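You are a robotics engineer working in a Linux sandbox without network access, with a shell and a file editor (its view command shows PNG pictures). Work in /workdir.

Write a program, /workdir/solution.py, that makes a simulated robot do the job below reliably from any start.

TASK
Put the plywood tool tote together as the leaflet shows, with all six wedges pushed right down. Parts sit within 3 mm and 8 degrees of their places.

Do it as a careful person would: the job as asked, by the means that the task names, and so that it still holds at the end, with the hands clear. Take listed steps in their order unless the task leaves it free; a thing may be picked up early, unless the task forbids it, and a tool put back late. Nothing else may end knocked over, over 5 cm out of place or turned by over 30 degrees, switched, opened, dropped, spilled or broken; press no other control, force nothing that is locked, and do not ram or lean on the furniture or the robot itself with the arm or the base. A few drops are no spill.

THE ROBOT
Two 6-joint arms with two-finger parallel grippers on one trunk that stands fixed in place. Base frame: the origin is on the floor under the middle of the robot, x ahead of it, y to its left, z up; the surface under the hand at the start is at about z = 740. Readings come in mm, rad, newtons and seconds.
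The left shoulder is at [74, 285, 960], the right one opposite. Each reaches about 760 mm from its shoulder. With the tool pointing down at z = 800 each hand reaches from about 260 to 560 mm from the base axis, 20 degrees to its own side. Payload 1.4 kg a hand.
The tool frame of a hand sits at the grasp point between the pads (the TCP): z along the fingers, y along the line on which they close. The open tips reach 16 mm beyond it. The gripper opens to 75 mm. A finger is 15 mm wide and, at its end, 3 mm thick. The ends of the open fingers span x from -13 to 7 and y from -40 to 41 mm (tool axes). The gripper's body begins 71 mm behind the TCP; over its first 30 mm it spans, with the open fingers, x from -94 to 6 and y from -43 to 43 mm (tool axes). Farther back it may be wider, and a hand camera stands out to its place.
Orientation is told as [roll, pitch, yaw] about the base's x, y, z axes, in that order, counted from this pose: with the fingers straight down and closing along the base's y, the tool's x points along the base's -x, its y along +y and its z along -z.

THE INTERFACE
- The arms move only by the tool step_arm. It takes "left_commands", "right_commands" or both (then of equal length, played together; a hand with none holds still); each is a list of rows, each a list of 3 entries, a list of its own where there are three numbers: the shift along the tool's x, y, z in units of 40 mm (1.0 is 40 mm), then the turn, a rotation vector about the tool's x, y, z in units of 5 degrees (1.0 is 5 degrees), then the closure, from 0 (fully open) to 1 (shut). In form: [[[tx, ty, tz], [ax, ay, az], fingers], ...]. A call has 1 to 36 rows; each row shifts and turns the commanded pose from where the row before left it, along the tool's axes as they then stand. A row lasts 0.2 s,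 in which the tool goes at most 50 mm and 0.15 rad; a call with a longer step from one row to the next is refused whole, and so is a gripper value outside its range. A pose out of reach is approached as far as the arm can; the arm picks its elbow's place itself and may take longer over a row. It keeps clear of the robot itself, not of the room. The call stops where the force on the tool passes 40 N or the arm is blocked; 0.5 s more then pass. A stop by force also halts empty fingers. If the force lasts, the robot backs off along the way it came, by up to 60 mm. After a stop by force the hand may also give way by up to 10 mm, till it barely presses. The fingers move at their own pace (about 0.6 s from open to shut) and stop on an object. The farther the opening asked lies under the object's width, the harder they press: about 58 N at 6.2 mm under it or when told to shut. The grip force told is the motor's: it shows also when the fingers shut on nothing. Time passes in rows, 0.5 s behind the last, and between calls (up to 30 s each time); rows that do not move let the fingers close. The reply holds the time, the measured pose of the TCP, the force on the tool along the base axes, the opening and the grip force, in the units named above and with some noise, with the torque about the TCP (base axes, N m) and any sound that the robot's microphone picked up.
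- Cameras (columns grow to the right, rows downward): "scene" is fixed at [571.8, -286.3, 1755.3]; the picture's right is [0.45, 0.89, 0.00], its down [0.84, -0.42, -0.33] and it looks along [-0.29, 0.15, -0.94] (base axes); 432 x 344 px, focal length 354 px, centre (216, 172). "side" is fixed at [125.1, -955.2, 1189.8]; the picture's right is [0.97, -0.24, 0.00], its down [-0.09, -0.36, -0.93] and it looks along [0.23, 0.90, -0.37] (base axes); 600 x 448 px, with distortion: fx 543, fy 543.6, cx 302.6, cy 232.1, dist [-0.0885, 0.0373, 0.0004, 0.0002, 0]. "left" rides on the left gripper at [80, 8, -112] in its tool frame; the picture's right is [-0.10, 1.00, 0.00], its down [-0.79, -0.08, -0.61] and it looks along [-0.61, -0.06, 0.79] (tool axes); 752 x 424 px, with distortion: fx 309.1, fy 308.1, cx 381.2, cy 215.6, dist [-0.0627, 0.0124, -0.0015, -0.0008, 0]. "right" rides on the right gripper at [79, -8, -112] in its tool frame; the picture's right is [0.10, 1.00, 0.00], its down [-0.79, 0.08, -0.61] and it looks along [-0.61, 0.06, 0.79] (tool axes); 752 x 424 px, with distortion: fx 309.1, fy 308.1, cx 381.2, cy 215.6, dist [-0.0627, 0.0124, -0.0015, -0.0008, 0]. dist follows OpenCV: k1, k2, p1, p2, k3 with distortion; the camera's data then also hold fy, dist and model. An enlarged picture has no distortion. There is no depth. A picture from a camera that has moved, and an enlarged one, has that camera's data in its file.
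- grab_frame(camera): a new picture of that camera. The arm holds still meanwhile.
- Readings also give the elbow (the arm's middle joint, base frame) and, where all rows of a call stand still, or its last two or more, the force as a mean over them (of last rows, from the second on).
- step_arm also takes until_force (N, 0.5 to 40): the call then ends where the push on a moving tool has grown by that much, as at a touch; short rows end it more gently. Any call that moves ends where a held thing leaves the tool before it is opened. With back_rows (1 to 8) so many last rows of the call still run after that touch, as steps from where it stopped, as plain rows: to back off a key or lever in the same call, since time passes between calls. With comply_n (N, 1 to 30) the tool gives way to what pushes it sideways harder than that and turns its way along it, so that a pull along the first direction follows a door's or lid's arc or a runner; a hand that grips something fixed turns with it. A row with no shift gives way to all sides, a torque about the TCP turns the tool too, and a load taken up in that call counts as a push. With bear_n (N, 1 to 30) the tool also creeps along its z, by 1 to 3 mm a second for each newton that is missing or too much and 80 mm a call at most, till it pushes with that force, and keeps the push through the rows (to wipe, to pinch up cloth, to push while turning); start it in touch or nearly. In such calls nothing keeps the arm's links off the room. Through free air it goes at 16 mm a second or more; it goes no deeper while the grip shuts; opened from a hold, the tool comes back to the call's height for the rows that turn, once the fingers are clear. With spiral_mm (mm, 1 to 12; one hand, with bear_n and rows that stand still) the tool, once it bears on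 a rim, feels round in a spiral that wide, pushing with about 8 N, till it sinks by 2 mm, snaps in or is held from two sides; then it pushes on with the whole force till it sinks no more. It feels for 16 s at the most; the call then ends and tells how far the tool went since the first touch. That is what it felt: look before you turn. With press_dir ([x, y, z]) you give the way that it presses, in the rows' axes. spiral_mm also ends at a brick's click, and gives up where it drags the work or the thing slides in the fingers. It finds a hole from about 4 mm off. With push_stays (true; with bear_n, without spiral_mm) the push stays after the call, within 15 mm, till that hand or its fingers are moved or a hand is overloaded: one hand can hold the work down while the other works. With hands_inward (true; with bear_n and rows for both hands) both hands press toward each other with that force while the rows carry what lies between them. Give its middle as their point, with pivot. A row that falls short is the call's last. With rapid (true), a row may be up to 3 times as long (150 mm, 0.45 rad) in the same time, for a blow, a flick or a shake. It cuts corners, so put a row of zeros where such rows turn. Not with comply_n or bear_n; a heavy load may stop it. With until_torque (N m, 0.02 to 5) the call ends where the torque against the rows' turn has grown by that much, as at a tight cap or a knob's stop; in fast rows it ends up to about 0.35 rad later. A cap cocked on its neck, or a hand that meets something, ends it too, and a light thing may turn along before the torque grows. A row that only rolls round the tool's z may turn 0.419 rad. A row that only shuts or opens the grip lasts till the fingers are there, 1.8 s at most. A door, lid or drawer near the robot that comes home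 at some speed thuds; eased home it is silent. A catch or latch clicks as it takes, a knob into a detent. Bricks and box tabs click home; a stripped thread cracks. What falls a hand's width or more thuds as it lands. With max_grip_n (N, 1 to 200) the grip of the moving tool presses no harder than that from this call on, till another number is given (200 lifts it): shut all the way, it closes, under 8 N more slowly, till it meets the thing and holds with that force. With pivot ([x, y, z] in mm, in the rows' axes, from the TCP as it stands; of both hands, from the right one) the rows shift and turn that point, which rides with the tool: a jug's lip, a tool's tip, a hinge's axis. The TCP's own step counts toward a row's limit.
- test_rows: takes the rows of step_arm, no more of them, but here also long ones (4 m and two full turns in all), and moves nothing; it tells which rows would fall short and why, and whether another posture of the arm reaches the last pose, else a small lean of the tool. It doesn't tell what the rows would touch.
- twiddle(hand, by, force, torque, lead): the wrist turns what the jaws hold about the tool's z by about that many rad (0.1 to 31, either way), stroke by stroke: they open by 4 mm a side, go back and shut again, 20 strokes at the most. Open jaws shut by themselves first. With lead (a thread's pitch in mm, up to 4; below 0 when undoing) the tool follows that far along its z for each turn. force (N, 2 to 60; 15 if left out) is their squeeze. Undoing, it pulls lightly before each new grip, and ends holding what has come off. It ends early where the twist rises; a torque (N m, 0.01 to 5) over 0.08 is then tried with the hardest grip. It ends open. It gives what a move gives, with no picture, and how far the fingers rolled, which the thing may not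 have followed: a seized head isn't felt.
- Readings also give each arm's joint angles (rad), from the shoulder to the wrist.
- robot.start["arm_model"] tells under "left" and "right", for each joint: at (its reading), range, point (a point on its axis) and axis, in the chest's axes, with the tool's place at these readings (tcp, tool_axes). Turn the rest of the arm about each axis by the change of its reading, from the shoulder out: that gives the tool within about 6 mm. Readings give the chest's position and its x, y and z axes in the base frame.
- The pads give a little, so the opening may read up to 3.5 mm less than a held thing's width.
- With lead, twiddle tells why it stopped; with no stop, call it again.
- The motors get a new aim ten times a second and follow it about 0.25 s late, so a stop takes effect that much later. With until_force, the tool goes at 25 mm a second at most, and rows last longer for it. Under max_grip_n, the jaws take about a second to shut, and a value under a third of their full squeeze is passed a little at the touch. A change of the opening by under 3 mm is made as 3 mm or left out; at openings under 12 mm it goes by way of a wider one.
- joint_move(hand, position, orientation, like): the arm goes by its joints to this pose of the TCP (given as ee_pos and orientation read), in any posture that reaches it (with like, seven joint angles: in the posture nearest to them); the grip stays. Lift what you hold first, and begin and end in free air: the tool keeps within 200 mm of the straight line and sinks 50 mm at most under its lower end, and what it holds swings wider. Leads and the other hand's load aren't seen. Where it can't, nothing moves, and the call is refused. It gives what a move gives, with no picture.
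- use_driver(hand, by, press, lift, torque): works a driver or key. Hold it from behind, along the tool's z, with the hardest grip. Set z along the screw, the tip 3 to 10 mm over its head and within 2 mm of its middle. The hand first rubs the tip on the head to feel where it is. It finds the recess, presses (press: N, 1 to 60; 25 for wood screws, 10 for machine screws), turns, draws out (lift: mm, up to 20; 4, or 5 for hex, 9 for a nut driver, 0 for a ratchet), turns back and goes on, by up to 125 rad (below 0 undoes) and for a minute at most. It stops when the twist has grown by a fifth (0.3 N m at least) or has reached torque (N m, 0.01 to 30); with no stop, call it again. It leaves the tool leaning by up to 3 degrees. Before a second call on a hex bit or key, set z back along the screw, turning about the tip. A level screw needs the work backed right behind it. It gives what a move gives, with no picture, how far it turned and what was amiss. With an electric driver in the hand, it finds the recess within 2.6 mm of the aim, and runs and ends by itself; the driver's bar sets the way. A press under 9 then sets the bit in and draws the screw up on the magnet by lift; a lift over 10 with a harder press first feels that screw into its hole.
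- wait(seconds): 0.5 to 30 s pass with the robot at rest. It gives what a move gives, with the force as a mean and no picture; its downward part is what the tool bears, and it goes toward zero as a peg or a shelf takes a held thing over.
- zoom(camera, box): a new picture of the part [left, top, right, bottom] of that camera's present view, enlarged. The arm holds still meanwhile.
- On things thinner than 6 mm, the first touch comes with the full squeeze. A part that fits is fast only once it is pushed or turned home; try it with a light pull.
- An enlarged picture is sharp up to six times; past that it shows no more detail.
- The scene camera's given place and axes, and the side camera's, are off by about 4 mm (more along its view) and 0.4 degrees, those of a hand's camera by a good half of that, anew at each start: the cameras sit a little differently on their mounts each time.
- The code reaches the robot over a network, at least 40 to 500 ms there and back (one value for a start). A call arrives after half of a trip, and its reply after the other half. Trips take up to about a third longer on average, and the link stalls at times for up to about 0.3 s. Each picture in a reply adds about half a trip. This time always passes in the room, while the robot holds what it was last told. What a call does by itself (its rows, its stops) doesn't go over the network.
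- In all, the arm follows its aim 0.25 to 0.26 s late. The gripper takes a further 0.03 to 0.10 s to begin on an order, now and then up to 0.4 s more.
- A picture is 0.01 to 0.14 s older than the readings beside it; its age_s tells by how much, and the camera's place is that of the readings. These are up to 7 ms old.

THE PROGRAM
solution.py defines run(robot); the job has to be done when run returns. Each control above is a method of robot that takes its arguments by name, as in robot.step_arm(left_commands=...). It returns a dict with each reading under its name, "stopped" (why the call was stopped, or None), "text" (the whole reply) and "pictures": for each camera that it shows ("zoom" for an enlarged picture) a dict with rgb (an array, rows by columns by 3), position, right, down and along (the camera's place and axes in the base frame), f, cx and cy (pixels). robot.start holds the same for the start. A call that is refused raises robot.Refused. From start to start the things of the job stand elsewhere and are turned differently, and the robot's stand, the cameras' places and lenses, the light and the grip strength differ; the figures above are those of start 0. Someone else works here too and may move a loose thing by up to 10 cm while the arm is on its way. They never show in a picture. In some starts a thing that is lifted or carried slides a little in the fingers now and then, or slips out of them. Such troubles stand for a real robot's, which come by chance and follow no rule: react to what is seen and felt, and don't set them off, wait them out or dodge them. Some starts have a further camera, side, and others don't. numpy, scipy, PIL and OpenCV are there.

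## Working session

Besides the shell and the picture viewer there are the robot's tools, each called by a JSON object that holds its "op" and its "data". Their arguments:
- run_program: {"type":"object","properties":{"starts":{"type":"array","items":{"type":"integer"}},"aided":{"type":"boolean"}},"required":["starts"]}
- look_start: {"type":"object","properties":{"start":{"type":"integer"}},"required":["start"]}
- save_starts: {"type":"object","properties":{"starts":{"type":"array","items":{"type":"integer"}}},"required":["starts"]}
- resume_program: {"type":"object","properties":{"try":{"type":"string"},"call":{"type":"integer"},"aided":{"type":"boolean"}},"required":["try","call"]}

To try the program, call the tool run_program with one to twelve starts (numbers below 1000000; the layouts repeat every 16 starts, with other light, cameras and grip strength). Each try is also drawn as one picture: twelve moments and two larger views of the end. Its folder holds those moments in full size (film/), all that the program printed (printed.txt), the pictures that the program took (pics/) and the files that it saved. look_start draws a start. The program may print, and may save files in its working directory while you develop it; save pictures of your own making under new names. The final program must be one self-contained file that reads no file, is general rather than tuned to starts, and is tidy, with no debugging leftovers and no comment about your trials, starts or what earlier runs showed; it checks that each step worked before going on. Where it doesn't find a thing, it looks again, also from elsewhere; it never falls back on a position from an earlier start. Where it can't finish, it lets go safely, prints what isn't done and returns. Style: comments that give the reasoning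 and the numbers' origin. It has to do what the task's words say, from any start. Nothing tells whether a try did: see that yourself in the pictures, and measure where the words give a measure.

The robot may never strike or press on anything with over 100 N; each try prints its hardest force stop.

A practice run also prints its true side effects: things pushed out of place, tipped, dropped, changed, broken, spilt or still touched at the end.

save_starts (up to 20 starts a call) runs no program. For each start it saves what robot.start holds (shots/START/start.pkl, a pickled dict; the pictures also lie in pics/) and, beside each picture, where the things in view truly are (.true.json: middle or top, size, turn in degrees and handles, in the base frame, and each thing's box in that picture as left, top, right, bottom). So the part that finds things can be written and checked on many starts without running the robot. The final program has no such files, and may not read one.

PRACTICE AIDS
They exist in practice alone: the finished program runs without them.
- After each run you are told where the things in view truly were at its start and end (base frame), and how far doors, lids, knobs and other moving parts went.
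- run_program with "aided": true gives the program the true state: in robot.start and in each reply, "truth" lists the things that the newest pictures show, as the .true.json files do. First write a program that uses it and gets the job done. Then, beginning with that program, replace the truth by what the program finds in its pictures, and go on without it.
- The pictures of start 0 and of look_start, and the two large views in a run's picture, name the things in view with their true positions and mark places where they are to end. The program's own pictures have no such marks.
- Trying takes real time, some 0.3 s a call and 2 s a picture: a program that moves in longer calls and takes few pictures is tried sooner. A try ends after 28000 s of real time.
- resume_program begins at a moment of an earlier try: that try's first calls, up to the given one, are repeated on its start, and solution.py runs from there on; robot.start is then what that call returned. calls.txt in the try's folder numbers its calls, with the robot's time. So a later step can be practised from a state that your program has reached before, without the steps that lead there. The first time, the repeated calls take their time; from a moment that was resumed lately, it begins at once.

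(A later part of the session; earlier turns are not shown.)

View /workdir/runs/039_start46/film.png

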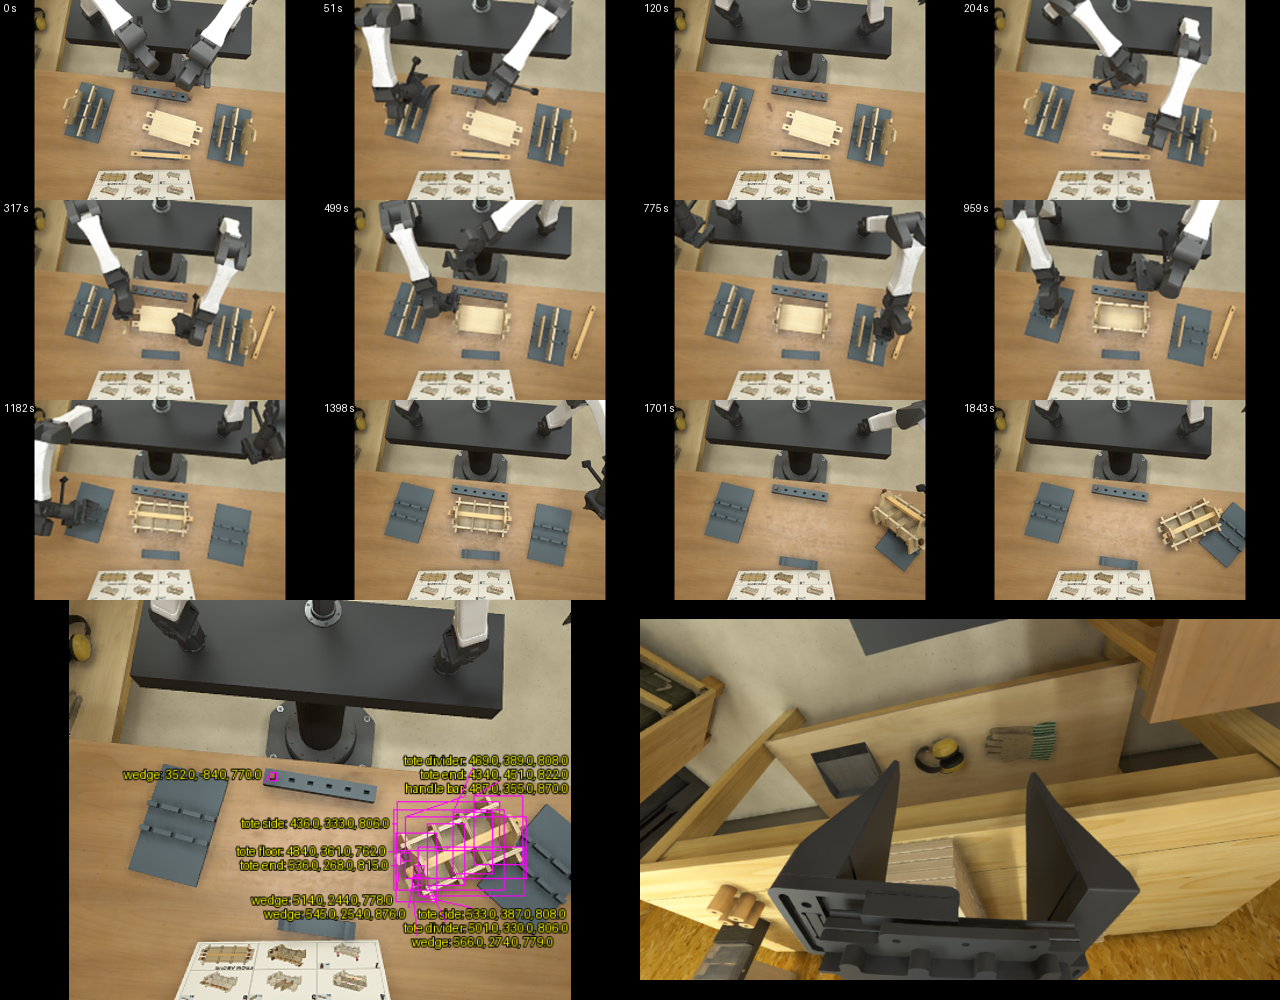

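```bash
cd /workdir; W=220 ./lg 039_start46 745 | head -20; echo ...; W=220 ./lg 039_start46 893 | head -50
```

```text
[ 745 1268.6] in hand [ 0.9 -0. -2.8 -0.1 0.7 0.1] (74, 1.0)
[ 746 1271.9] way wedge left 13.4 ask 3.1
[ 746 1271.9] route sag 0 False
[ 748 1276.3] doubt with other 0.22
[ 751 1276.3] in hand [ 0.5 -0. -1.7 -0.1 0.2 -0. ] (114, 0.99)
[ 751 1276.3] at [43.2] [[-9.2, -0.5, -0.1]] [-0.2 -0.5 0.1]
[ 754 1282.1] in hand [ 0.6 -0. -1.8 -0.2 -0.3 0.1] (83, 0.96)
[ 754 1282.1] at [28.2] [[-0.8, -0.5, -0.0]] [ 0.3 -0.2 -0.1]
[ 757 1286.0] in hand [ 0.6 -0. -1.9 -0.2 -0.2 0.1] (75, 0.97)
[ 757 1286.0] at [21.3] [[-0.3, 1.2, 0.1]] [-0.9 -0.2 0.2]
[ 759 1294.0] stirred 2.5 [-1.2 -0.3 0.1]
[ 761 1294.0] in hand [ 0.6 0. -1.9 -0.1 -0.2 0.2] (75, 0.96)
[ 761 1294.0] at [21.2] [[-0.4, -0.2, -0.0]] [-0.5 -0.7 0.2]
[ 763 1302.2] stirred 3.5 [-1. -0.7 0. ]
[ 765 1302.2] in hand [ 0.7 0. -1.9 -0.2 -0.3 0.1] (75, 0.96)
[ 765 1302.2] at [21.2] [[-0.3, -0.4, -0.0]] [-0.4 -0.6 0. ]
[ 767 1310.2] stirred 5 [-0.6 -1. 0. ]
[ 769 1310.2] in hand [ 0.7 0. -1.9 -0.2 -0.4 0.2] (74, 0.94)
[ 769 1310.2] at [21.] [[-0.4, -1.6, -0.1]] [-0.2 -0.9 0.3]
[ 773 1316.2] in hand [ 0.6 -0. -1.6 -0.2 -0.3 0.2] (82, 0.98)
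...
[ 893 1530.0] stirred 5 [ 0.7 -0.9 0. ]
[ 895 1530.0] in hand [ 0.7 0. -2. -0.1 -0.2 0.3] (79, 0.93)
[ 895 1530.0] at [21.2] [[0.6, -0.8, 0.0]] [-0. -0.5 0.1]
[ 895 1530.0] TROUBLE the wedge doesn't go in
[ 895 1530.0] CHECKPOINT 895 cpu 217
[ 901 1535.7] in hand [ 0.5 0. -1.6 -0. 0.1 0.2] (138, 1.0)
[ 911 1550.2] CHECKPOINT 911 cpu 220
[ 911 1550.2] route sag 1 False
[ 914 1558.6] in hand [ 0.7 0. -2.4 -0.1 0.4 0.1] (74, 1.0)
[ 915 1561.8] way block left 0.0 ask 0.0
[ 917 1561.8] in hand [ 0.6 -0. -2.4 -0.1 0.7 0.1] (74, 1.0)
[ 917 1561.8] at [44.7] [[2.7, 1.4, -0.0]] [-0.1 0.7 -0.2]
[ 919 1566.0] in hand [ 0.6 0. -2. -0. 0.4 0. ] (39, 1.0)
[ 919 1566.0] at [28.7] [[1.2, -0.1, -0.0]] [ 0.3 -0.1 0.1]
[ 922 1571.5] in hand [ 0.6 0. -1.9 -0. -0.2 0. ] (39, 1.0)
[ 922 1571.5] at [26.1] [[-0.3, -0.5, -0.0]] [ 0.6 -0.2 -0.1]
[ 924 1574.9] in hand [ 0.5 0. -1.8 -0. -0. 0. ] (31, 1.0)
[ 924 1574.9] at [14.1] [[-0.7, -0.9, -0.0]] [ 0. -0.2 -0.2]
[ 926 1578.0] in hand [ 0.4 0.1 -1.7 -0. 0.1 0.1] (21, 1.0)
[ 926 1578.0] at [0.5] [[0.1, -0.0, -0.0]] [ 0.3 -0.3 0.3]
[ 930 1582.8] left at [0.6] [[0.3, 0.0, -0.0]] [0.3 0.5 0.5] (41, 1.0)
[ 930 1582.8] CHECKPOINT 930 cpu 223
[ 933 1586.2] left at [-3.5] [[0.0, -3.5, -4.1]] [-2.9 1.1 -0.9] (247, 0.86)
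[ 940 1599.5] take miss 0.79 [ 1.47 0.43 -1.97 0.1 -0.22 0.34]
[ 941 1601.2] gap 19.4
[ 942 1601.2] in hand [ 1.6 0.2 -2. 0.1 -0.5 0.4] (46, 0.82)
[ 942 1601.2] CHECKPOINT 942 cpu 226
[ 942 1601.2] route sag 0 True
[ 944 1608.3] TROUBLE the left hand hasn't got to its aim
[ 944 1608.3] CHECKPOINT 944 cpu 228
[ 947 1614.1] in hand [-0.1 0.7 -0.4 1.4 1.9 -0.1] (379, 0.62)
[ 948 1619.4] route sag 0 True
[ 981 1643.7] route sag 0 True
[1002 1678.2] TROUBLE the floor is not to be seen
[1002 1678.2] CHECKPOINT 1002 cpu 241
[1002 1678.2] route sag 0 False
[1005 1684.9] in hand [-3.1 0.3 -0.9 1.1 8.4 0.1] (370, 0.69)
[1006 1690.9] route sag 0 True
[1038 1713.0] route sag 0 True
[1059 1747.0] TROUBLE the floor is not to be seen
[1059 1747.0] CHECKPOINT 1059 cpu 253
[1062 1755.6] in hand [-2.7 0.3 -1.5 1.3 7.5 -0. ] (366, 0.69)
[1063 1761.4] route sag 0 True
[1086 1781.4] route sag 0 True
[1104 1808.8] TROUBLE the floor is not to be seen
[1104 1808.8] route sag 0 True
[1106 1821.3] TROUBLE the left hand hasn't got to its aim
[1106 1821.3] route sag 0 True
[1108 1826.0] TROUBLE the left hand hasn't got to its aim
[1108 1826.0] route sag 0 True
```

```bash
cd /workdir; C=170 ./sl 039_start66 | grep -v "back off" | tail -110
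```

```text
[ 19 24.3] ===== block [368. 101. 768.] part [334. 130. 761.] left 0.9 left 0.0 ask 0.0 lean 5 w 12.0 [43.5][26.1][14.2][-0.6] left[-0.6] (37, 1.0)
[ 47 61.9] ===== block [368. -83. 768.] part [402. -17. 761.] right 1.0 left 0.0 ask 0.0 lean 20 w 16.0 [41.9][26.9][16.][-0.] left[-0.5] (39, 0.97)
[ 78 106.9] ===== block [367. -38. 768.] part [ 402. -105. 761.] left 1.2 left 0.0 ask 0.0 lean 35 w 16.0 [45.][24.3][25.4][21.2]
[ 107 156.7] stirred 2.5 [-5.4 3.5 0. ] [13.9][0.3] left[-0.2] (35, 1.0)
[ 114 163.8] SLIDE [-29. -33.] 9 cost [4.1] 0.8 left floor 0.4 
[ 134 193.8] ===== end [492. -87. 740.] part [ 514. -368. 749.] right 1.7 left 0 ask 0.0 lean 40 w 9.0  d0.22 [52.1 52.5][43.7 43.7][3. 5.2][-0.1 -0.1] left[0.1 0.3] (240
[ 173 255.8] ===== end [488. 122. 740.] part [514. 425. 749.] left 1.7 left 0 ask 0.0 lean 40 w 9.0 
[ 205 309.9] stirred 2.5 [3.2 0. 0. ] [22.9 22.4][ 0. -0.] left[-0.1 0.3] (281, 0.85)
[ 217 323.1] ===== wedge [520. -98. 776.] part [361. -33. 768.] right 5.6 left 0.0 ask 0.0 lean 5 w 16.0  d0.72 [44.2][26.3][12.8][-0.7]
[ 260 403.6] ===== wedge [517. 132. 776.] part [363. 105. 767.] left 4.2 left 0.0 ask 0.0 lean 35 w 16.0  d0.46 [41.7][25.2][20.8]
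[ 289 463.9] stirred 2.5 [-2.9 0.4 0. ] [7.3][-0.1] left[0.] (93, 1.0)
[ 299 471.3] DOUBTED [('wedge', array([363., 151., 768.]))] 
[ 309 485.9] LOST wedge [364. 152. 768.] 
[ 313 491.9] FOUND wedge [510. 182. 761.] [0. 0. 1.] 
[ 313 491.9] ===== block [363. 151. 768.] part [510. 182. 761.] left 1.1 left 0.0 ask 0.0 lean 35 w 16.0 [42.6][25.9][26.3][14.1][0.1] left[0.1] (38, 1.0)
[ 346 540.7] ===== wedge [460. -99. 776.] part [358. -79. 767.] right 3.9 left 0.0 ask 0.0 lean 35 w 16.0  d1.3273062426809075 [45.][28.5][14.9][-0.3] left[0.] (38, 1.0)
[ 380 592.0] ===== wedge [450. 130. 776.] part [361. 153. 768.] left 3.2 left 0.0 ask 0.0 lean 40 w 16.0 
[ 419 650.3] ===== side [538. 22. 776.] part [515. 370. 749.] left 1.8 left 0 ask 0.0 lean 40 w 9.0 
[ 457 715.3] stirred 2.5 [-0.9 2.3 0. ] [19. 16.2][-1. 0.3] left[-0.2 -0.2] (240, 0.90)
[ 467 723.9] ===== side [426. 19. 776.] part [ 515. -313. 749.] right 1.2 left 0 ask 0.0 lean 30 w 9.0  d0.33 [77.9 77.8][56.5 57.5][46.1 47.2][32.8 33. ][20.2 19.7][-0.2
[ 506 781.4] ===== divider [482. -12. 776.] part [ 515. -258. 749.] right 1.0 left 0 ask 0.0 lean 30 w 9.0 
[ 552 851.1] ===== divider [479. 54. 776.] part [517. 313. 749.] left 0.9 left 0 ask 0.0 lean 30 w 9.0 
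[ 588 912.0] stirred 2.5 [-1. -0.2 0. ] [17.9 17.4][-0.4 -0.1] left[ 0.1 -0.3] (150, 0.96)
[ 598 921.2] ===== bar [481. 21. 866.] part [643. 68. 767.] left 3.1 left 0 ask 0.0 lean 20 w 20.0  d0.44 [267.9][253.2][237.7][187.7][144.][100.9][58.1] d0.36 [58.5][43.
[ 664 1011.8] ===== wedge [485. -96. 873.] part [359. 13. 768.] right 1.8 left 0.0 ask 0.0 lean 50 w 16.0  d0.23 [43.5][25.1][21.1]
[ 694 1061.7] stirred 2.5 [-2.5 -1.5 0. ] [11.6][-0.] left[0.1] (97, 0.92)
[ 704 1069.8] PRESS right 12 lean 19 0.4 
[ 715 1087.4] PRESS right 18 lean 24 0.4  left[-1.7] (36, 1.0) left[-1.4] (36, 1.0)
[ 726 1104.8] PRESS right 26 lean 19 0.4  left[-0.7] (36, 1.0) left[-0.6] (37, 1.0)
[ 735 1118.0] ===== block [357. -79. 768.] part [ 484. -102. 873.] right 1.1 left 0.0 ask 0.0 lean 50 w 16.0 [42.7][29.4][26.][12.7][0.4] left[0.1] (40, 1.0)
[ 763 1155.4] ===== wedge [476. 138. 874.] part [358. 58. 768.] left 1.8 left 0.0 ask 0.0 lean 35 w 16.0 
[ 802 1220.1] stirred 2.5 [-1.8 1.7 0. ] [21.1]
[ 806 1227.7] stirred 3.5 [-0.6 0.2 0. ] [21.]
[ 810 1235.6] stirred 5 [ 0.8 -1.4 0. ] [20.8][26.2][21.1]
[ 821 1253.4] stirred 2.5 [-2.6 2.9 0. ] [21.3]
[ 825 1261.3] stirred 3.5 [-0.1 -1.1 0. ] [21.]
[ 829 1269.1] stirred 5 [ 1. -1.4 0. ] [21.1][27.2][27.5][27.6][21.]
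[ 848 1298.8] stirred 2.5 [-1. 2.2 0. ] [21.1]
[ 852 1306.4] stirred 3.5 [-0.5 0.3 0. ] [21.]
[ 856 1314.4] stirred 5 [ 0.6 -1.8 0. ] [20.9]
[ 858 1314.4] TROUBLE the wedge doesn't go in 
[ 866 1330.1] !! stopped: stopped in row 13 (left hand): the held thing left the tool; the commanded pose is now the measured on 
[ 866 1330.1] !! heard: thud 
[ 867 1331.0] TROUBLE stopped in row 13 (left hand): the held thing left the tool; the commanded pose is now the measured one 
[ 878 1340.1] FOUND wedge [505. 424. 757.] [0. 1. 0.] 
[ 878 1340.1] ===== wedge [484. -96. 874.] part [354. -81. 768.] right 1.5 left 0.0 ask 0.0 lean 55 w 16.0  d0.29 [34.3][24.2][20.7]
[ 912 1401.5] stirred 2.5 [-1.7 0.2 0. ] [21.4]
[ 916 1409.8] stirred 3.5 [-2.7 -6. 0. ] [9.9][-0.4] left[0.8] (93, 0.92)
[ 926 1418.2] PRESS right 12 lean 19 0.4 
[ 939 1442.0] PRESS right 18 lean 14 0.4  left[-2.5] (38, 1.0) left[-2.7] (38, 1.0)
[ 948 1455.8] PRESS right 26 lean 13 0.3  left[-1.5] (41, 1.0) left[-1.2] (41, 1.0)
[ 957 1468.9] ===== block [353. -80. 768.] part [ 483. -109. 873.] right 1.0 left 0.0 ask 0.0 lean 45 w 16.0 [41.2][26.4][26.4][14.5][0.3] left[0.2] (40, 1.0)
[ 989 1517.3] ===== wedge [484. -95. 874.] part [351. -81. 768.] right 1.5 left 0.0 ask 0.0 lean 55 w 16.0 
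[1019 1565.1] stirred 2.5 [-2.1 -1.9 0. ] [21.1]
[1023 1572.9] stirred 3.5 [-1.7 -3.1 0. ] [21.1]
[1027 1580.6] stirred 5 [-1.9 0.2 0. ] [21.][26.][26.9][21.2]
[1043 1605.7] stirred 2.5 [-0.7 -1.2 0. ] [21.]
[1047 1613.3] stirred 3.5 [-3. 0.2 0. ] [21.1]
[1051 1621.0] stirred 5 [-2.2 1.5 0. ] [21.1][28.2][21.1]
[1062 1638.2] stirred 2.5 [-1.9 -2.6 0. ] [21.1]
[1066 1645.8] stirred 3.5 [-1.4 0.3 0. ] [21.]
[1070 1653.6] stirred 5 [-3.2 2.1 0. ] [21.2]
[1072 1653.6] TROUBLE the wedge doesn't go in  d0.30 [44.7][24.7][21.1]
[1105 1705.1] stirred 2.5 [-1.6 -2.5 0. ] [21.1]
[1109 1712.7] stirred 3.5 [-2.5 -3.9 0. ] [21.2]
[1113 1720.5] stirred 5 [-1.8 -1.3 0. ] [21.][25.4][21.1]
[1124 1737.4] stirred 2.5 [-2.6 -2.4 0. ] [21.4]
[1128 1745.1] stirred 3.5 [-1.9 -1.6 0. ] [21.3]
[1132 1752.8] stirred 5 [-3. -0.2 0. ] [21.1][26.1][21.1]
[1143 1769.7] stirred 2.5 [-3.4 -1. 0. ] [21.]
[1147 1777.2] stirred 3.5 [-2. 0.3 0. ] [21.1]
[1151 1784.9] stirred 5 [-2.8 2.9 0. ] [21.1]
[1153 1784.9] TROUBLE the wedge doesn't go in [41.][25.2][25.6][11.6][0.1] left[0.5] (30, 1.0) left[-0.5] (251, 0.73)
[1189 1832.3] ===== wedge [483. -95. 873.] part [349. -84. 769.] right 2.8 left 0.0 ask 0.0 lean 15 w 16.0  d0.23 [29.8][28.4][21.]
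[1217 1880.2] stirred 2.5 [-0.5 -1.9 0. ] [21.1]
[1221 1888.0] stirred 3.5 [ 0.5 -3.3 0. ] [21.4]
[1225 1895.7] stirred 5 [ 0.3 -2.7 0. ] [21.3][28.][28.4][21.2]
[1239 1916.6] stirred 2.5 [-1.1 0.2 0. ] [21.2]
[1243 1924.2] stirred 3.5 [0.3 0.3 0. ] [21.1]
[1247 1932.1] stirred 5 [-0.7 -2.6 0. ] [21.4][24.9][21.]
[1257 1947.0] stirred 2.5 [-1.4 -2.6 0. ] [20.9]
[1261 1955.0] stirred 3.5 [0.6 0.8 0. ] [21.1]
[1265 1962.8] stirred 5 [ 1.2 -2.6 0. ] [21.]
[1267 1962.8] TROUBLE the wedge doesn't go in  d0.24 [39.9][25.5][25.7][21.3]
[1300 2020.3] stirred 2.5 [-1.1 -5.7 0. ] [21.1]
[1304 2028.3] stirred 3.5 [-1.3 -1.2 0. ] [21.1]
[1308 2036.0] stirred 5 [-1.7 0.9 0. ] [21.1][21.3][21.4]
[1318 2050.9] stirred 2.5 [-1. -1.5 0. ] [21.3]
[1322 2058.5] stirred 3.5 [-2.1 -1.6 0. ] [21.4]
[1326 2066.4] stirred 5 [-2.8 -2.7 0. ] [21.2][24.2][25.3][21.4]
[1340 2087.5] stirred 2.5 [-1.6 -1.1 0. ] [21.3]
[1344 2095.3] stirred 3.5 [-2.1 -2.4 0. ] [21.1]
[1348 2103.2] stirred 5 [-1.6 -2.6 0. ] [21.3]
[1350 2103.2] TROUBLE the wedge doesn't go in [41.7][27.][25.3][12.5][0.4] left[0.3] (41, 0.97) left[-3.5] (256, 0.74)
[1390 2158.3] TROUBLE the bar is not where it should be  left[-8.8] (285, 0.85)
[1402 2177.7] TROUBLE the bar can't be pushed right in  left[-11.6] (257, 0.89)
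[1412 2192.8] TROUBLE the bar can't be pushed right in  left[-14.6] (209, 0.88)
[1422 2207.1] TROUBLE the bar can't be pushed right in 
```

```bash
cd /workdir; sed -n 60,161p src/b_shapes.py; sed -n 1,91p src/a_base.py | grep -v '^$' | head -100
```

```text
            count = max(round(norm(b - a) / step), min(self.least, round(norm(b - a) / 1.5)))
            points = a + np.outer((np.arange(count) + 0.5) / count, b - a)
            bare = np.ones(count, bool)
            for n, other in ((n1, n2), (n2, n1)):
                bare &= self.distance(points + 0.1 * n - 0.3 * unit(other - n * (n @ other))) > 0
            rest = np.r_[along, n1, n2, norm(b - a) / count, rounding]
            rows.append(np.hstack([points[bare], np.tile(rest, (bare.sum(), 1))]))
        return np.vstack(rows)

    def _heights(self, points):
        """Height of each point over each face: faces, solids, points."""
        planes = self.planes.transpose(1, 0, 2)
        return planes[..., :3] @ points.T + planes[..., 3:]

    def distance(self, points):
        """Distance to the shape, negative inside; too small by a little near corners."""
        return self._heights(points).max(0).min(0)

    def hides(self, eye, points, margin):
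        """Which points the shape, grown by margin, hides from the eye; a camera's own housing hides none."""
        a = self._heights(eye[None]) - margin
        if a.max(0).min() < 0:
            return np.zeros(len(points), bool)
        b = self._heights(points) - margin
        crossing = a / np.where(np.abs(a - b) < 1e-9, 1e-9, a - b)
        enter = np.where(a > 0, np.where(b > 0, 2.0, crossing), 0.0).max(0)
        leave = np.where((a <= 0) & (b > 0), crossing, 1.0).min(0)
        return (enter < leave).any(0)


def pierced_tongue(y, half_width, z0, z1):
    """The last 38 mm of a tenon or of the bar: a 12.6 x 9 mm wedge hole and a
    tip with a 2 mm lead."""
    y0, y1 = y - half_width, y + half_width
    tip = np.vstack([box(122.3, 135, y0, y1, z0, z1), box(138, 138, y0 + 2, y1 - 2, z0 + 2, z1 - 2)])
    return [box(100, 109.7, y0, y1, z0, z1), box(109.7, 122.3, y0, y - 4.5, z0, z1),
            box(109.7, 122.3, y + 4.5, y1, z0, z1), tip]


TABLE = 740.0
HOLE_X = 116.0          # wedge holes, from the middle of the floor or the bar
END_X = 104.5           # middle of an end panel when it is home
TENON_Y = 30.0
SIDE_Y = 55.5
DIVIDER_X = 33.3
DECK_Z = 36.0           # top of the floor and its tenons over the table
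WINDOW_Z = 126.0        # middle of the ends' windows
SHANK, HEAD = 21.0, 26.0

# The floor's frame lies on the table under its middle, x along it.
FLOOR = Shape([box(-100, 100, -60, 60, 24, 36)] + mirrored(
    [box(62, 82, -57, 57, 0, 24)] + pierced_tongue(TENON_Y, 13, 24, 36) + pierced_tongue(-TENON_Y, 13, 24, 36)), 6, 1.2)
# A panel's frame lies at the middle of its lower edge, x along that edge.
END = Shape([strip(-80, 80, 0, 23.2), strip(-16.2, 16.2, 23.2, 36.8), strip(-80, 80, 36.8, 63),
             strip(-50.5, 50.5, 63, 90), slab([(-44, 90), (44, 90), (34.3, 117.2), (-34.3, 117.2)]),
             slab([(-28, 134.8), (28, 134.8), (24, 146), (18, 150), (-18, 150), (-24, 146)])] + mirrored(
    [strip(43.8, 80, 23.2, 36.8), strip(60.5, 80, 63, 90),
     slab([(10.8, 117.2), (34.3, 117.2), (28, 134.8), (10.8, 134.8)])]), 6)
SIDE = Shape([strip(-99.5, 99.5, 0, 27), strip(-28.3, 28.3, 27, 54)] + mirrored(
    [strip(109.5, 121, 0, 27), strip(38.3, 121, 27, 54)]), 6)
DIVIDER = Shape([strip(-50.5, 50.5, 0, 27), strip(-72, 72, 27, 54)] + mirrored([strip(60.5, 72, 0, 27)]), 6)
BAR = Shape([box(-100, 100, -10, 10, -8, 8)] + mirrored(pierced_tongue(0, 10, -8, 8)), 6, 1.2, 9)
# A wedge's frame lies under its head, x across the head's 12 mm.
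WEDGE = Shape([box(-6, 6, -8, 8, 0, HEAD), box(-6, 6, -4.2, 4.2, -8.5, 0),
               np.vstack([box(-6, 6, -4.2, 4.2, -8.5, -8.5), box(-4, 4, -3, 3, -SHANK, -SHANK)])], 3, 1.1, 4)
WEIGHTS = {END: 1.0, SIDE: 0.7, DIVIDER: 0.4, BAR: 0.55, WEDGE: 0.04}      # N, by their volumes at 0.65 g/cm3
BLOCK_HOLES = 46.0 * np.arange(6) - 115
BLOCK = Shape([box(-138, 138, -20, -5, 0, 28), box(-138, 138, 5, 20, 0, 28)] +
              [box(max(x - 39, -138), x - 7, -5, 5, 0, 28) for x in BLOCK_HOLES] + [box(122, 138, -5, 5, 0, 28)], 7)
# A holder's x runs along its panels, which stand 55 mm apart on its 9 mm base.
HOLDER = Shape([box(-135, 135, -85, 85, 0, 9)] + mirrored(
    [box(24, 36, a, b, 9, 25) for a, b in ((-83, -60), (-50, -5), (5, 50), (60, 83))]), 8)
REST = Shape([box(-90, 90, -20, 20, 0, 9)] + mirrored([box(64, 76, -20, 20, 9, 19)]), 8)
# The leaflet's board leans back toward +x from its lower edge.
LEAFLET = Shape([np.array([(x + back, y, z) for x, z in ((0, 2), (148, 271)) for y in (-210, 210) for back in (0, 3)])], 12)


class Body:
    """A shape at a pose, which may ride on another body."""

    def __init__(self, name, shape=None, T=None, parent=None, margin=-0.3):
        self.name, self.shape, self.parent, self.margin = name, shape, parent, margin
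        self.local = np.eye(4) if T is None else T
        self.home = None        # for a part of the tote, where it belongs on its parent

    @property
    def T(self):
        return self.local if self.parent is None else self.parent.T @ self.local

    @T.setter
    def T(self, T):
        self.local = T if self.parent is None else inv(self.parent.T) @ T

    def ride_on(self, parent):
        T = self.T
        self.parent = parent
        self.T = T

    def rides_on(self, other):
        return self is other or (self.parent is not None and self.parent.rides_on(other))


import copy
import itertools
import cv2
import numpy as np
from scipy.spatial import ConvexHull
from scipy.spatial.transform import Rotation
# ---------------------------------------------------------------------------
# Poses (4 x 4 matrices; mm and rad unless a name says degrees)
# ---------------------------------------------------------------------------
X, Y, Z = np.eye(3)
DEG = np.pi / 180
TOOL_DOWN = np.diag([-1.0, 1.0, -1.0])      # tool axes at orientation [0, 0, 0]
HALF_TURN = np.diag([-1.0, -1.0, 1.0, 1.0])     # about z; it leaves every part as it is
norm, inv = np.linalg.norm, np.linalg.inv
class Trouble(Exception):
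    """A step has not worked."""
def must(stopped):
    """Moves return why they were stopped, or None."""
    if stopped:
        raise Trouble(stopped)
def unit(v):
    return np.asarray(v, float) / max(norm(v), 1e-12)
def cross(a, b):
    """np.cross for the last axis, without its overhead."""
    return a[..., [1, 2, 0]] * b[..., [2, 0, 1]] - a[..., [2, 0, 1]] * b[..., [1, 2, 0]]
def rot(vector):
    return cv2.Rodrigues(np.asarray(vector, float))[0]
def rotvec(R):
    return Rotation.from_matrix(R[:3, :3]).as_rotvec()
def pose(p=(0, 0, 0), R=None):
    T = np.eye(4)
    T[:3, 3] = p
    if R is not None:
        T[:3, :3] = R
    return T
def flat_pose(x, y, z, yaw):
    return pose((x, y, z), rot(Z * yaw))
def apply(T, points):
    return np.asarray(points, float) @ T[:3, :3].T + T[:3, 3]
def carried(T, points):
    """Points (n, m, 3) or (m, 3), taken along by each of the poses T (n, 4, 4)."""
    return points @ T[:, :3, :3].transpose(0, 2, 1) + T[:, None, :3, 3]
def shifted(T, v):
    return pose(v) @ T
def twisted(T, twist, pivot=None):
    """T shifted by twist[:3] and turned by twist[3:] about pivot (base axes)."""
    pivot = T[:3, 3] if pivot is None else pivot
    R = rot(twist[3:])
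    return pose(R @ (T[:3, 3] - pivot) + pivot + twist[:3], R @ T[:3, :3])
def difference(A, B):
    """The twist that takes pose B to pose A."""
    return np.r_[A[:3, 3] - B[:3, 3], rotvec(A[:3, :3] @ B[:3, :3].T)]
def heading(T):
    return np.arctan2(T[1, 0], T[0, 0])
def angle_between(a, b):
    return np.arccos(np.clip(unit(a) @ unit(b), -1, 1))
```

```bash
cd /workdir; W=220 ./lg 039_start66 640 | head -60 | cut -c1-150; ls runs/039_start66 | grep -E "^o0(69|70|71)"
```

```text
[ 640 983.4] in hand [ 3.1 0.2 -8.5 0.8 -0.3 0.2] (213, 0.99)
[ 640 983.4] at [100.9] [[0.0, 0.5, -0.0]] [-0.1 0.2 0.1]
[ 643 986.6] in hand [ 3.1 0.2 -8.6 0.8 -0.1 0.2] (196, 0.99)
[ 643 986.6] at [58.1] [[0.0, 0.3, -0.5]] [ 0.1 0.3 -0. ]
[ 645 991.2] doubt with other 0.36
[ 647 991.2] in hand [ 3.5 0.1 -9. 0.6 -0.4 0.1] (296, 0.98)
[ 647 991.2] at [58.5] [[0.0, 0.4, -3.7]] [-0.2 1. -0. ]
[ 650 995.8] in hand [ 3.5 0.1 -9.1 0.4 -0.5 0.2] (239, 0.95)
[ 650 995.8] at [43.7] [[0.0, 0.9, 0.3]] [ 0.1 -0.1 0.2]
[ 653 999.7] in hand [ 3.4 0. -9. 0.3 -0.4 0.2] (238, 0.96)
[ 653 999.7] at [28.3] [[0.0, 0.9, 0.4]] [ 0.2 -0.2 0.1]
[ 656 1004.0] in hand [ 3.3 0.1 -8.8 0.3 -0.4 0.2] (284, 0.95)
[ 656 1004.0] at [1.2] [[0.0, 0.7, 0.3]] [-0.3 -0.2 0.1]
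[ 659 1006.8] in hand [ 3.2 0.1 -8.8 0.3 -0.5 0.2] (281, 0.96)
[ 659 1006.8] at [-0.2] [[-0.0, 0.3, -0.1]] [ 0.1 -0.2 0. ]
[ 664 1011.8] left at [-0.1] [[-0.0, 0.2, 0.8]] [-0.6 -0.4 0. ] (313, 0.96)
[ 664 1011.8] CHECKPOINT 664 cpu 170
[ 664 1011.8] ===== wedge [485. -96. 873.] part [359. 13. 768.] right 1.8 left 0.0 ask 0.0 lean 50 w 16.0
[ 664 1011.8] route sag 0 False
[ 672 1027.3] take miss 0.37 [ 0.67 0.2 0.34 -0.06 0.26 0.06]
[ 673 1028.9] gap 14.8
[ 675 1031.0] in hand [ 0.7 0. 0.3 -0.1 0.1 0.2] (40, 1.0)
[ 675 1031.0] CHECKPOINT 675 cpu 174
[ 675 1031.0] route sag 1 False
[ 678 1034.4] in hand [ 0.7 0. 0.3 -0. 0.2 0.1] (80, 0.97)
[ 679 1036.9] way wedge left 0.0 ask 0.0
[ 681 1040.8] doubt with other 0.23
[ 684 1040.8] in hand [ 0.5 0. 0.7 -0.2 -0.2 0. ] (143, 0.96)
[ 684 1040.8] at [43.5] [[8.3, 2.8, 0.0]] [-1.2 0.4 -0.3]
[ 689 1050.4] in hand [ 0.5 -0. 0.9 -0.2 -0.2 0.1] (97, 0.98)
[ 689 1050.4] at [25.1] [[-0.5, -0.0, 0.0]] [0.1 0.1 0. ]
[ 692 1053.9] in hand [ 0.2 0. 1.2 -0.2 -0. 0.2] (90, 1.0)
[ 692 1053.9] at [21.1] [[-1.4, 2.6, 0.0]] [-0.8 -1.2 0.2]
[ 694 1061.7] stirred 2.5 [-2.5 -1.5 0. ]
[ 696 1061.7] in hand [ 0.4 0. 1. -0.1 -0.1 0.1] (77, 0.98)
[ 696 1061.7] at [11.6] [[1.0, -1.0, 0.0]] [ 0.4 1.2 -0. ]
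[ 699 1065.0] in hand [ 0.4 0.1 1. -0. -0.3 0. ] (62, 0.87)
[ 699 1065.0] at [-0.] [[6.6, -0.7, 0.0]] [ 0.5 0.8 -0. ]
[ 704 1069.8] left at [0.1] [[5.5, -0.5, 0.0]] [ 0.1 0. -0.5] (97, 0.92)
[ 704 1069.8] CHECKPOINT 704 cpu 181
[ 704 1069.8] PRESS right 12 lean 19 0.4
[ 704 1069.8] back off right [8.]
[ 705 1073.0] route sag 0 False
[ 708 1077.1] left at [-0.4] [[6.3, -0.3, 0.0]] [ 0. 3.2 -0.7] (38, 1.0)
[ 715 1087.4] left at [-1.8] [[6.3, -0.4, 0.0]] [ 0.2 2.7 -0.6] (36, 1.0)
[ 715 1087.4] CHECKPOINT 715 cpu 182
[ 715 1087.4] PRESS right 18 lean 24 0.4
[ 717 1089.7] left at [-1.7] [[6.3, -0.3, 0.0]] [-0. 2.6 -0.6] (36, 1.0)
[ 726 1104.8] left at [-1.4] [[6.1, -0.3, 0.0]] [ 0.1 2.1 -0.3] (36, 1.0)
[ 726 1104.8] CHECKPOINT 726 cpu 184
[ 726 1104.8] PRESS right 26 lean 19 0.4
[ 728 1107.1] left at [-0.7] [[5.9, -0.3, 0.0]] [0.3 2. 0.3] (36, 1.0)
[ 735 1118.0] left at [-0.6] [[5.9, -0.2, 0.0]] [ 0.5 2.2 -0.1] (37, 1.0)
[ 735 1118.0] CHECKPOINT 735 cpu 185
[ 735 1118.0] CHECKPOINT 735 cpu 185
[ 735 1118.0] ===== block [357. -79. 768.] part [ 484. -102. 873.] right 1.1 left 0.0 ask 0.0 lean 50 w 16.0
[ 735 1118.0] route sag 0 False
[ 742 1129.3] take miss 0.42 [ 0. -0.57 -1.01 0.19 0.03 0.03]
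[ 743 1131.0] gap 14.8
[ 745 1133.1] in hand [-0.4 -0. -0.3 -0. -0.1 0. ] (42, 1.0)
o0692_9.jpg
o0696_0.jpg
o0699_1.jpg
o0704_2.jpg
o0708_3.jpg
o0715_4.jpg
o0717_5.jpg
```

```bash
cd /workdir; cat src/c_fit.py
```

```text
# ---------------------------------------------------------------------------
# Fitting the models' edges to pictures
# ---------------------------------------------------------------------------

class Picture:
    """A picture and the body of the camera that took it; without rgb, one that is only thought of."""

    def __init__(self, data, camera):
        self.camera, self.rgb = camera, data.get("rgb")
        self.f = np.array([data["f"], data.get("fy") or data["f"]], float)
        # The given centre counts from the picture's corner, arrays from the first pixel's middle.
        self.centre = np.array([data["cx"], data["cy"]], float) - 0.5
        self.dist = np.array(data["dist"], float) if data.get("dist") is not None else np.zeros(5)
        self.size = np.array(data["size"] if self.rgb is None else self.rgb.shape[1::-1])
        if self.rgb is not None:
            # Logarithms make an edge in shadow as strong as one in the light. Shadows
            # hardly change the two colour ratios, so these count for more.
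            r, g, b = cv2.split(np.log(cv2.GaussianBlur(self.rgb.astype(np.float32), (0, 0), 0.7) + 25))
            self.tones = cv2.merge([(r + g + b) / 3, 1.2 * (r - b), 1.2 * (r - g)])

    def fixed(self):
        """The picture with a camera of its own, which stays where it is when the hand moves on."""
        picture = copy.copy(self)
        picture.camera = Body(self.camera.name, None, self.camera.T)
        return picture

    def project(self, points):
        """Pixels and depths of points of the base frame."""
        local = apply(inv(self.camera.T), points)
        depth = local[..., 2]
        xy = np.clip(local[..., :2] / np.maximum(depth, 1.0)[..., None], -2, 2)
        x, y = xy[..., 0], xy[..., 1]
        k1, k2, p1, p2, k3 = self.dist
        r2 = x * x + y * y
        radial = 1 + r2 * (k1 + r2 * (k2 + r2 * k3))
        bent = np.stack([x * radial + 2 * p1 * x * y + p2 * (r2 + 2 * x * x),
                         y * radial + p1 * (r2 + 2 * y * y) + 2 * p2 * x * y], -1)
        return bent * self.f + self.centre, depth

    def within(self, pixels, depth, border=2):
        return (depth > 25) & (pixels > border).all(-1) & (pixels < self.size - 1 - border).all(-1)

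    def rays(self, pixels):
        """Directions, in the base frame, of pixels (n, 2)."""
        K = np.array([[self.f[0], 0, self.centre[0]], [0, self.f[1], self.centre[1]], [0, 0, 1]])
        xy = cv2.undistortPoints(np.asarray(pixels, float).reshape(-1, 1, 2), K, self.dist)[:, 0]
        return np.c_[xy, np.ones(len(xy))] @ self.camera.T[:3, :3].T

    def sample(self, image, pixels):
        pixels = pixels.astype(np.float32)
        return cv2.remap(image, pixels[..., 0], pixels[..., 1], cv2.INTER_LINEAR, borderMode=cv2.BORDER_REPLICATE)


def lens_of(data):
    return {**{key: data.get(key) for key in ("f", "fy", "cx", "cy", "dist")}, "size": data["rgb"].shape[1::-1]}


def unhidden(eye, points, bodies):
    """Which points none of the bodies hides from the eye."""
    seen = np.ones(len(points), bool)
    rays = points - eye
    lengths = norm(rays, axis=1)
    for body in bodies:
        T = body.T
        middle = apply(T, body.shape.middle) - eye
        nearest = rays * (np.clip(rays @ middle / lengths ** 2, 0, 1))[:, None]
        near = seen & (norm(nearest - middle, axis=1) < body.shape.radius + body.margin + 1)
        if near.any():
            back = inv(T)
            seen[near] = ~body.shape.hides(apply(back, eye), apply(back, points[near]), body.margin)
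    return seen


def loose(shift, degrees, axes=None, pivot=(0, 0, 0)):
    """How far a pose may be off (one sigma), as columns of twists. The numbers
    hold along and about the given axes; the turns go round pivot, which is
    told from the body's origin in base axes."""
    axes = np.eye(3) if axes is None else axes[:3, :3]
    shift, turn = np.broadcast_to(shift, 3), np.broadcast_to(degrees, 3) * DEG
    columns = [np.r_[axes[:, i] * shift[i], 0, 0, 0] for i in range(3) if shift[i]]
    columns += [turn[i] * np.r_[cross(np.asarray(pivot, float), axes[:, i]), axes[:, i]] for i in range(3) if turn[i]]
    return np.array(columns).T


def on_table(shift, degrees):
    return loose((shift, shift, 0), (0, 0, degrees))


class Fit:
    """Moves the free bodies (a dict of body: twists from loose()) till the edges
    of the shown bodies lie on edges in the pictures. Ply layers and shadows give
    false edges, so each model point keeps several candidates, and many poses
    are tried before the best few are polished."""

    PEAKS = 6           # candidate edges kept for a model point
    CLUTTER = 0.25      # strength that explains a point no better than chance
    WEIGHT = 0.25       # neighbouring points share their errors, so each counts a quarter

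    def __init__(self, pictures, shown, hiding, free, tries=3):
        self.pictures, self.shown, self.hiding = pictures, shown, hiding
        self.free = sorted(free, key=lambda b: sum(b.rides_on(other) for other in free))
        self.basis = [free[b] for b in self.free]
        self.before = [(b.local, b.T[:3, :3]) for b in self.free]
        ends = np.cumsum([0] + [b.shape[1] for b in self.basis])
        self.spans = [slice(a, b) for a, b in zip(ends, ends[1:])]
        self.size = ends[-1]
        self.random = np.random.default_rng(0)
        if tries:
            self._solve(tries)

    def undo(self):
        for body, (local, _) in zip(self.free, self.before):
            body.local = local

    def _place(self, z):
        self.undo()
        for body, basis, span in zip(self.free, self.basis, self.spans):
            body.T = twisted(body.T, basis @ z[span])

    def _points(self, picture):
        """Visible edge points: pixels, normals, lengths, errors (px, half of one being noise), derivatives, owners, places."""
        camera = picture.camera.T
        eye = camera[:3, 3]
        rows, owners = [], []
        for k, body in enumerate(self.shown):
            T, e = body.T, body.shape.edge
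            to_eye = apply(inv(T), eye) - e[:, :3]
            n1, n2 = e[:, 6:9], e[:, 9:12]
            f1, f2 = (to_eye * n1).sum(1, keepdims=True), (to_eye * n2).sum(1, keepdims=True)
            # A rounded edge shows where the line of sight grazes it.
            grazing = np.abs(f2) * n1 + np.abs(f1) * n2
            inset = e[:, 13:] * (grazing / norm(grazing, axis=1, keepdims=True) - n1 - n2)
            facing = np.maximum(f1, f2)[:, 0] > 0.03 * norm(to_eye, axis=1)
            # Real edges are some 0.2 mm vague; where a rounded one parts two faces in view, the light decides its place.
            vague = 0.2 + 0.4 * e[:, 13:] * (np.minimum(f1, f2) > 0)
            row = [apply(T, e[:, :3] + inset), e[:, 3:6] @ T[:3, :3].T * e[:, 12:13], apply(T, e[:, :3]), vague]
            rows.append(np.hstack(row)[facing])
            owners.append(np.full(facing.sum(), k))
        rows, owners = np.vstack(rows), np.concatenate(owners)
        pixels, depth = picture.project(rows[:, :3])
        span = picture.project(rows[:, :3] + rows[:, 3:6] / 2)[0] - picture.project(rows[:, :3] - rows[:, 3:6] / 2)[0]
        keep = picture.within(pixels, depth) & (norm(span, axis=1) > 1.0)
        keep[keep] = unhidden(eye, rows[keep, 6:9], self.hiding)
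        points, owners, pixels, depth, span = rows[keep, :3], owners[keep], pixels[keep], depth[keep], span[keep]
        normal = span[:, ::-1] * (-1, 1) / norm(span, axis=1)[:, None]
        slope = np.stack([((picture.project(points + 0.1 * a)[0] - pixels) * normal).sum(1) * 10 for a in (X, Y, Z)], 1)
        J = np.zeros((len(points), self.size))
        for body, basis, columns in zip(self.free, self.basis, self.spans):
            sign = np.array([b.rides_on(body) for b in self.shown], float)[owners] - picture.camera.rides_on(body)
            J[:, columns] = sign[:, None] * np.hstack([slope, cross(points - body.T[:3, 3], slope)]) @ basis
        return pixels, normal, span, np.hypot(0.5, rows[keep, 9] * picture.f[0] / depth), J, owners, points

    def _peaks(self, picture, pixels, normal, span, reach):
        """The strongest edges across each model point: offsets in pixels and strengths from 0 to 1."""
        most = int(min(max(reach.max(), self.PEAKS), 120)) + 2
        offsets = np.arange(-most - 1, most + 2)
        line = pixels[:, None] + offsets[None, :, None] * normal[:, None]
        profile = sum(picture.sample(picture.tones, line + t * span[:, None]) for t in (-0.32, -0.16, 0, 0.16, 0.32)) / 5
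        step = norm(profile[:, 2:] - profile[:, :-2], axis=2)
        left, here, right = step[:, :-2], step[:, 1:-1], step[:, 2:]
        offsets = offsets[2:-2]
        peak = (here > left) & (here >= right) & (np.abs(offsets) <= reach[:, None])
        strength = np.where(peak, here ** 2 / (here ** 2 + 0.07 ** 2), 0)
        best = np.argsort(-strength * (1 - 0.3 * np.abs(offsets) / reach[:, None]), axis=1)[:, :self.PEAKS]
        place = offsets + 0.5 * (right - left) / np.maximum(2 * here - left - right, 1e-6)
        return np.take_along_axis(place, best, 1), np.take_along_axis(strength, best, 1)

    def _measure(self, z, spread):
        """Looks for edges round the pose z, as far as a covariance of z says they may be."""
        self._place(z)
        found = []
        for picture in self.pictures:
            pixels, normal, span, fine, J, owners, points = self._points(picture)
            if len(pixels):
                doubt = np.sqrt(((J @ spread) * J).sum(1))
                place, strength = self._peaks(picture, pixels, normal, span, 3 * doubt + 4 * fine + 1)
                found.append((place + (J @ z)[:, None], strength, J, fine, doubt, owners, points))
        if not found:
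            return False
        self.place, self.strength, self.J, self.fine, self.doubt, self.owners, self.points = map(np.concatenate, zip(*found))
        return True

    def _match(self, zs, width, rows=slice(None)):
        miss = (self.place[rows][None] - (zs @ self.J[rows].T)[..., None]).astype(np.float32)
        like = self.strength[rows].astype(np.float32) * np.exp(-0.5 * (miss / width[rows, None].astype(np.float32)) ** 2)
        return miss, like

    def _score(self, zs, width, rows=slice(None), stride=1):
        like = self._match(zs, width, rows)[1].max(2)
        return self.WEIGHT * stride * np.log1p(like / self.CLUTTER).sum(1) - 0.5 * (zs ** 2).sum(1)

    def _descend(self, zs, width, steps):
        for _ in range(steps):
            miss, like = self._match(zs, width)
            total = like.sum(2) + self.CLUTTER
            weight = self.WEIGHT * (1 - self.CLUTTER / total) / width ** 2
            pull = self.WEIGHT * (like * miss).sum(2) / total / width ** 2
            H = (self.J.T * weight[:, None]) @ self.J + np.eye(self.size)
            zs = zs + np.linalg.solve(H, (pull @ self.J - zs)[..., None])[..., 0]
        return zs, H

    def _search(self, z, spread, count, keep):
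        """The best distinct poses near z, from count random ones."""
        zs = z + self.random.standard_normal((count, self.size)) @ np.linalg.cholesky(spread).T * 1.2
        zs[0] = z
        stride = max(1, len(self.J) // 250)
        scores = self._score(zs, np.hypot(self.fine, 0.35 * self.doubt), slice(None, None, stride), stride)
        scores[0] = np.inf
        zs = zs[np.argsort(-scores)]
        for share, survivors in ((0.35, 24), (0.17, 16), (0.08, 10), (0.03, 8)):
            width = np.hypot(self.fine, share * self.doubt)
            zs = self._descend(zs[:survivors], width, 3)[0]
            zs = zs[np.argsort(-self._score(zs, width))]
            moved = zs @ self.J.T / width
            zs = zs[[k for k in range(len(zs)) if all(np.abs(moved[k] - m).mean() > 0.3 for m in moved[:k])]]
        return zs[:keep]

    def _solve(self, tries):
        self.z, self.spread = np.zeros(self.size), np.eye(self.size)
        self.score, self.support, self.hits = 0.0, np.zeros(0), np.zeros(0, int)
        if not self._measure(self.z, self.spread):
            return
        first = inv((self.J.T / np.hypot(2 * self.fine, 0.2 * self.doubt) ** 2) @ self.J * 8 / len(self.J)
                              + np.eye(self.size))
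        results = []
        for z in self._search(self.z, self.spread, 400, tries):
            if self._measure(z, first):
                z = self._search(z, first, 60, 1)[0]
                if self._measure(z, 1e-6 * first):
                    zs, H = self._descend(z[None], self.fine, 4)
                    like = self._match(zs, 1.5 * self.fine)[1][0].max(1)
                    results.append((self._score(zs, self.fine)[0], zs[0], inv(H[0]), like, self.owners))
        if results:
            self.score, self.z, self.spread, self.support, self.hits = max(results, key=lambda r: r[0])
        self._place(self.z)

    def foreseen(self):
        """The covariance that the pictures would give if half of the edges in view were found."""
        H = np.eye(self.size)
        for picture in self.pictures:
            fine, J = self._points(picture)[3:5]
            H += 0.5 * self.WEIGHT * (J.T / fine ** 2) @ J
        return inv(H)

    def doubt_between(self, body, other, points, spread):
        """Covariances (n, 3, 3) of the body's place against the other's, at each of the points."""
        J = np.zeros((len(points), self.size, 3))
        for free, basis, columns in zip(self.free, self.basis, self.spans):
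            moves = basis[:3].T + cross(basis[3:].T[None], (points - free.T[:3, 3])[:, None])
            J[:, columns] = (body.rides_on(free) - other.rides_on(free)) * moves
        return J.transpose(0, 2, 1) @ spread @ J

    def seen(self, *bodies):
        """How many of the bodies' edge points are in view, and the share of them that lie on an edge."""
        theirs = self.support[np.isin(self.hits, [k for k, body in enumerate(self.shown) if body in bodies])]
        return len(theirs), float((theirs > 0.25).mean()) if len(theirs) else 0.0

    def agrees(self, bodies, least, share):
        count, found = self.seen(*bodies)
        return count >= least and found >= share
```

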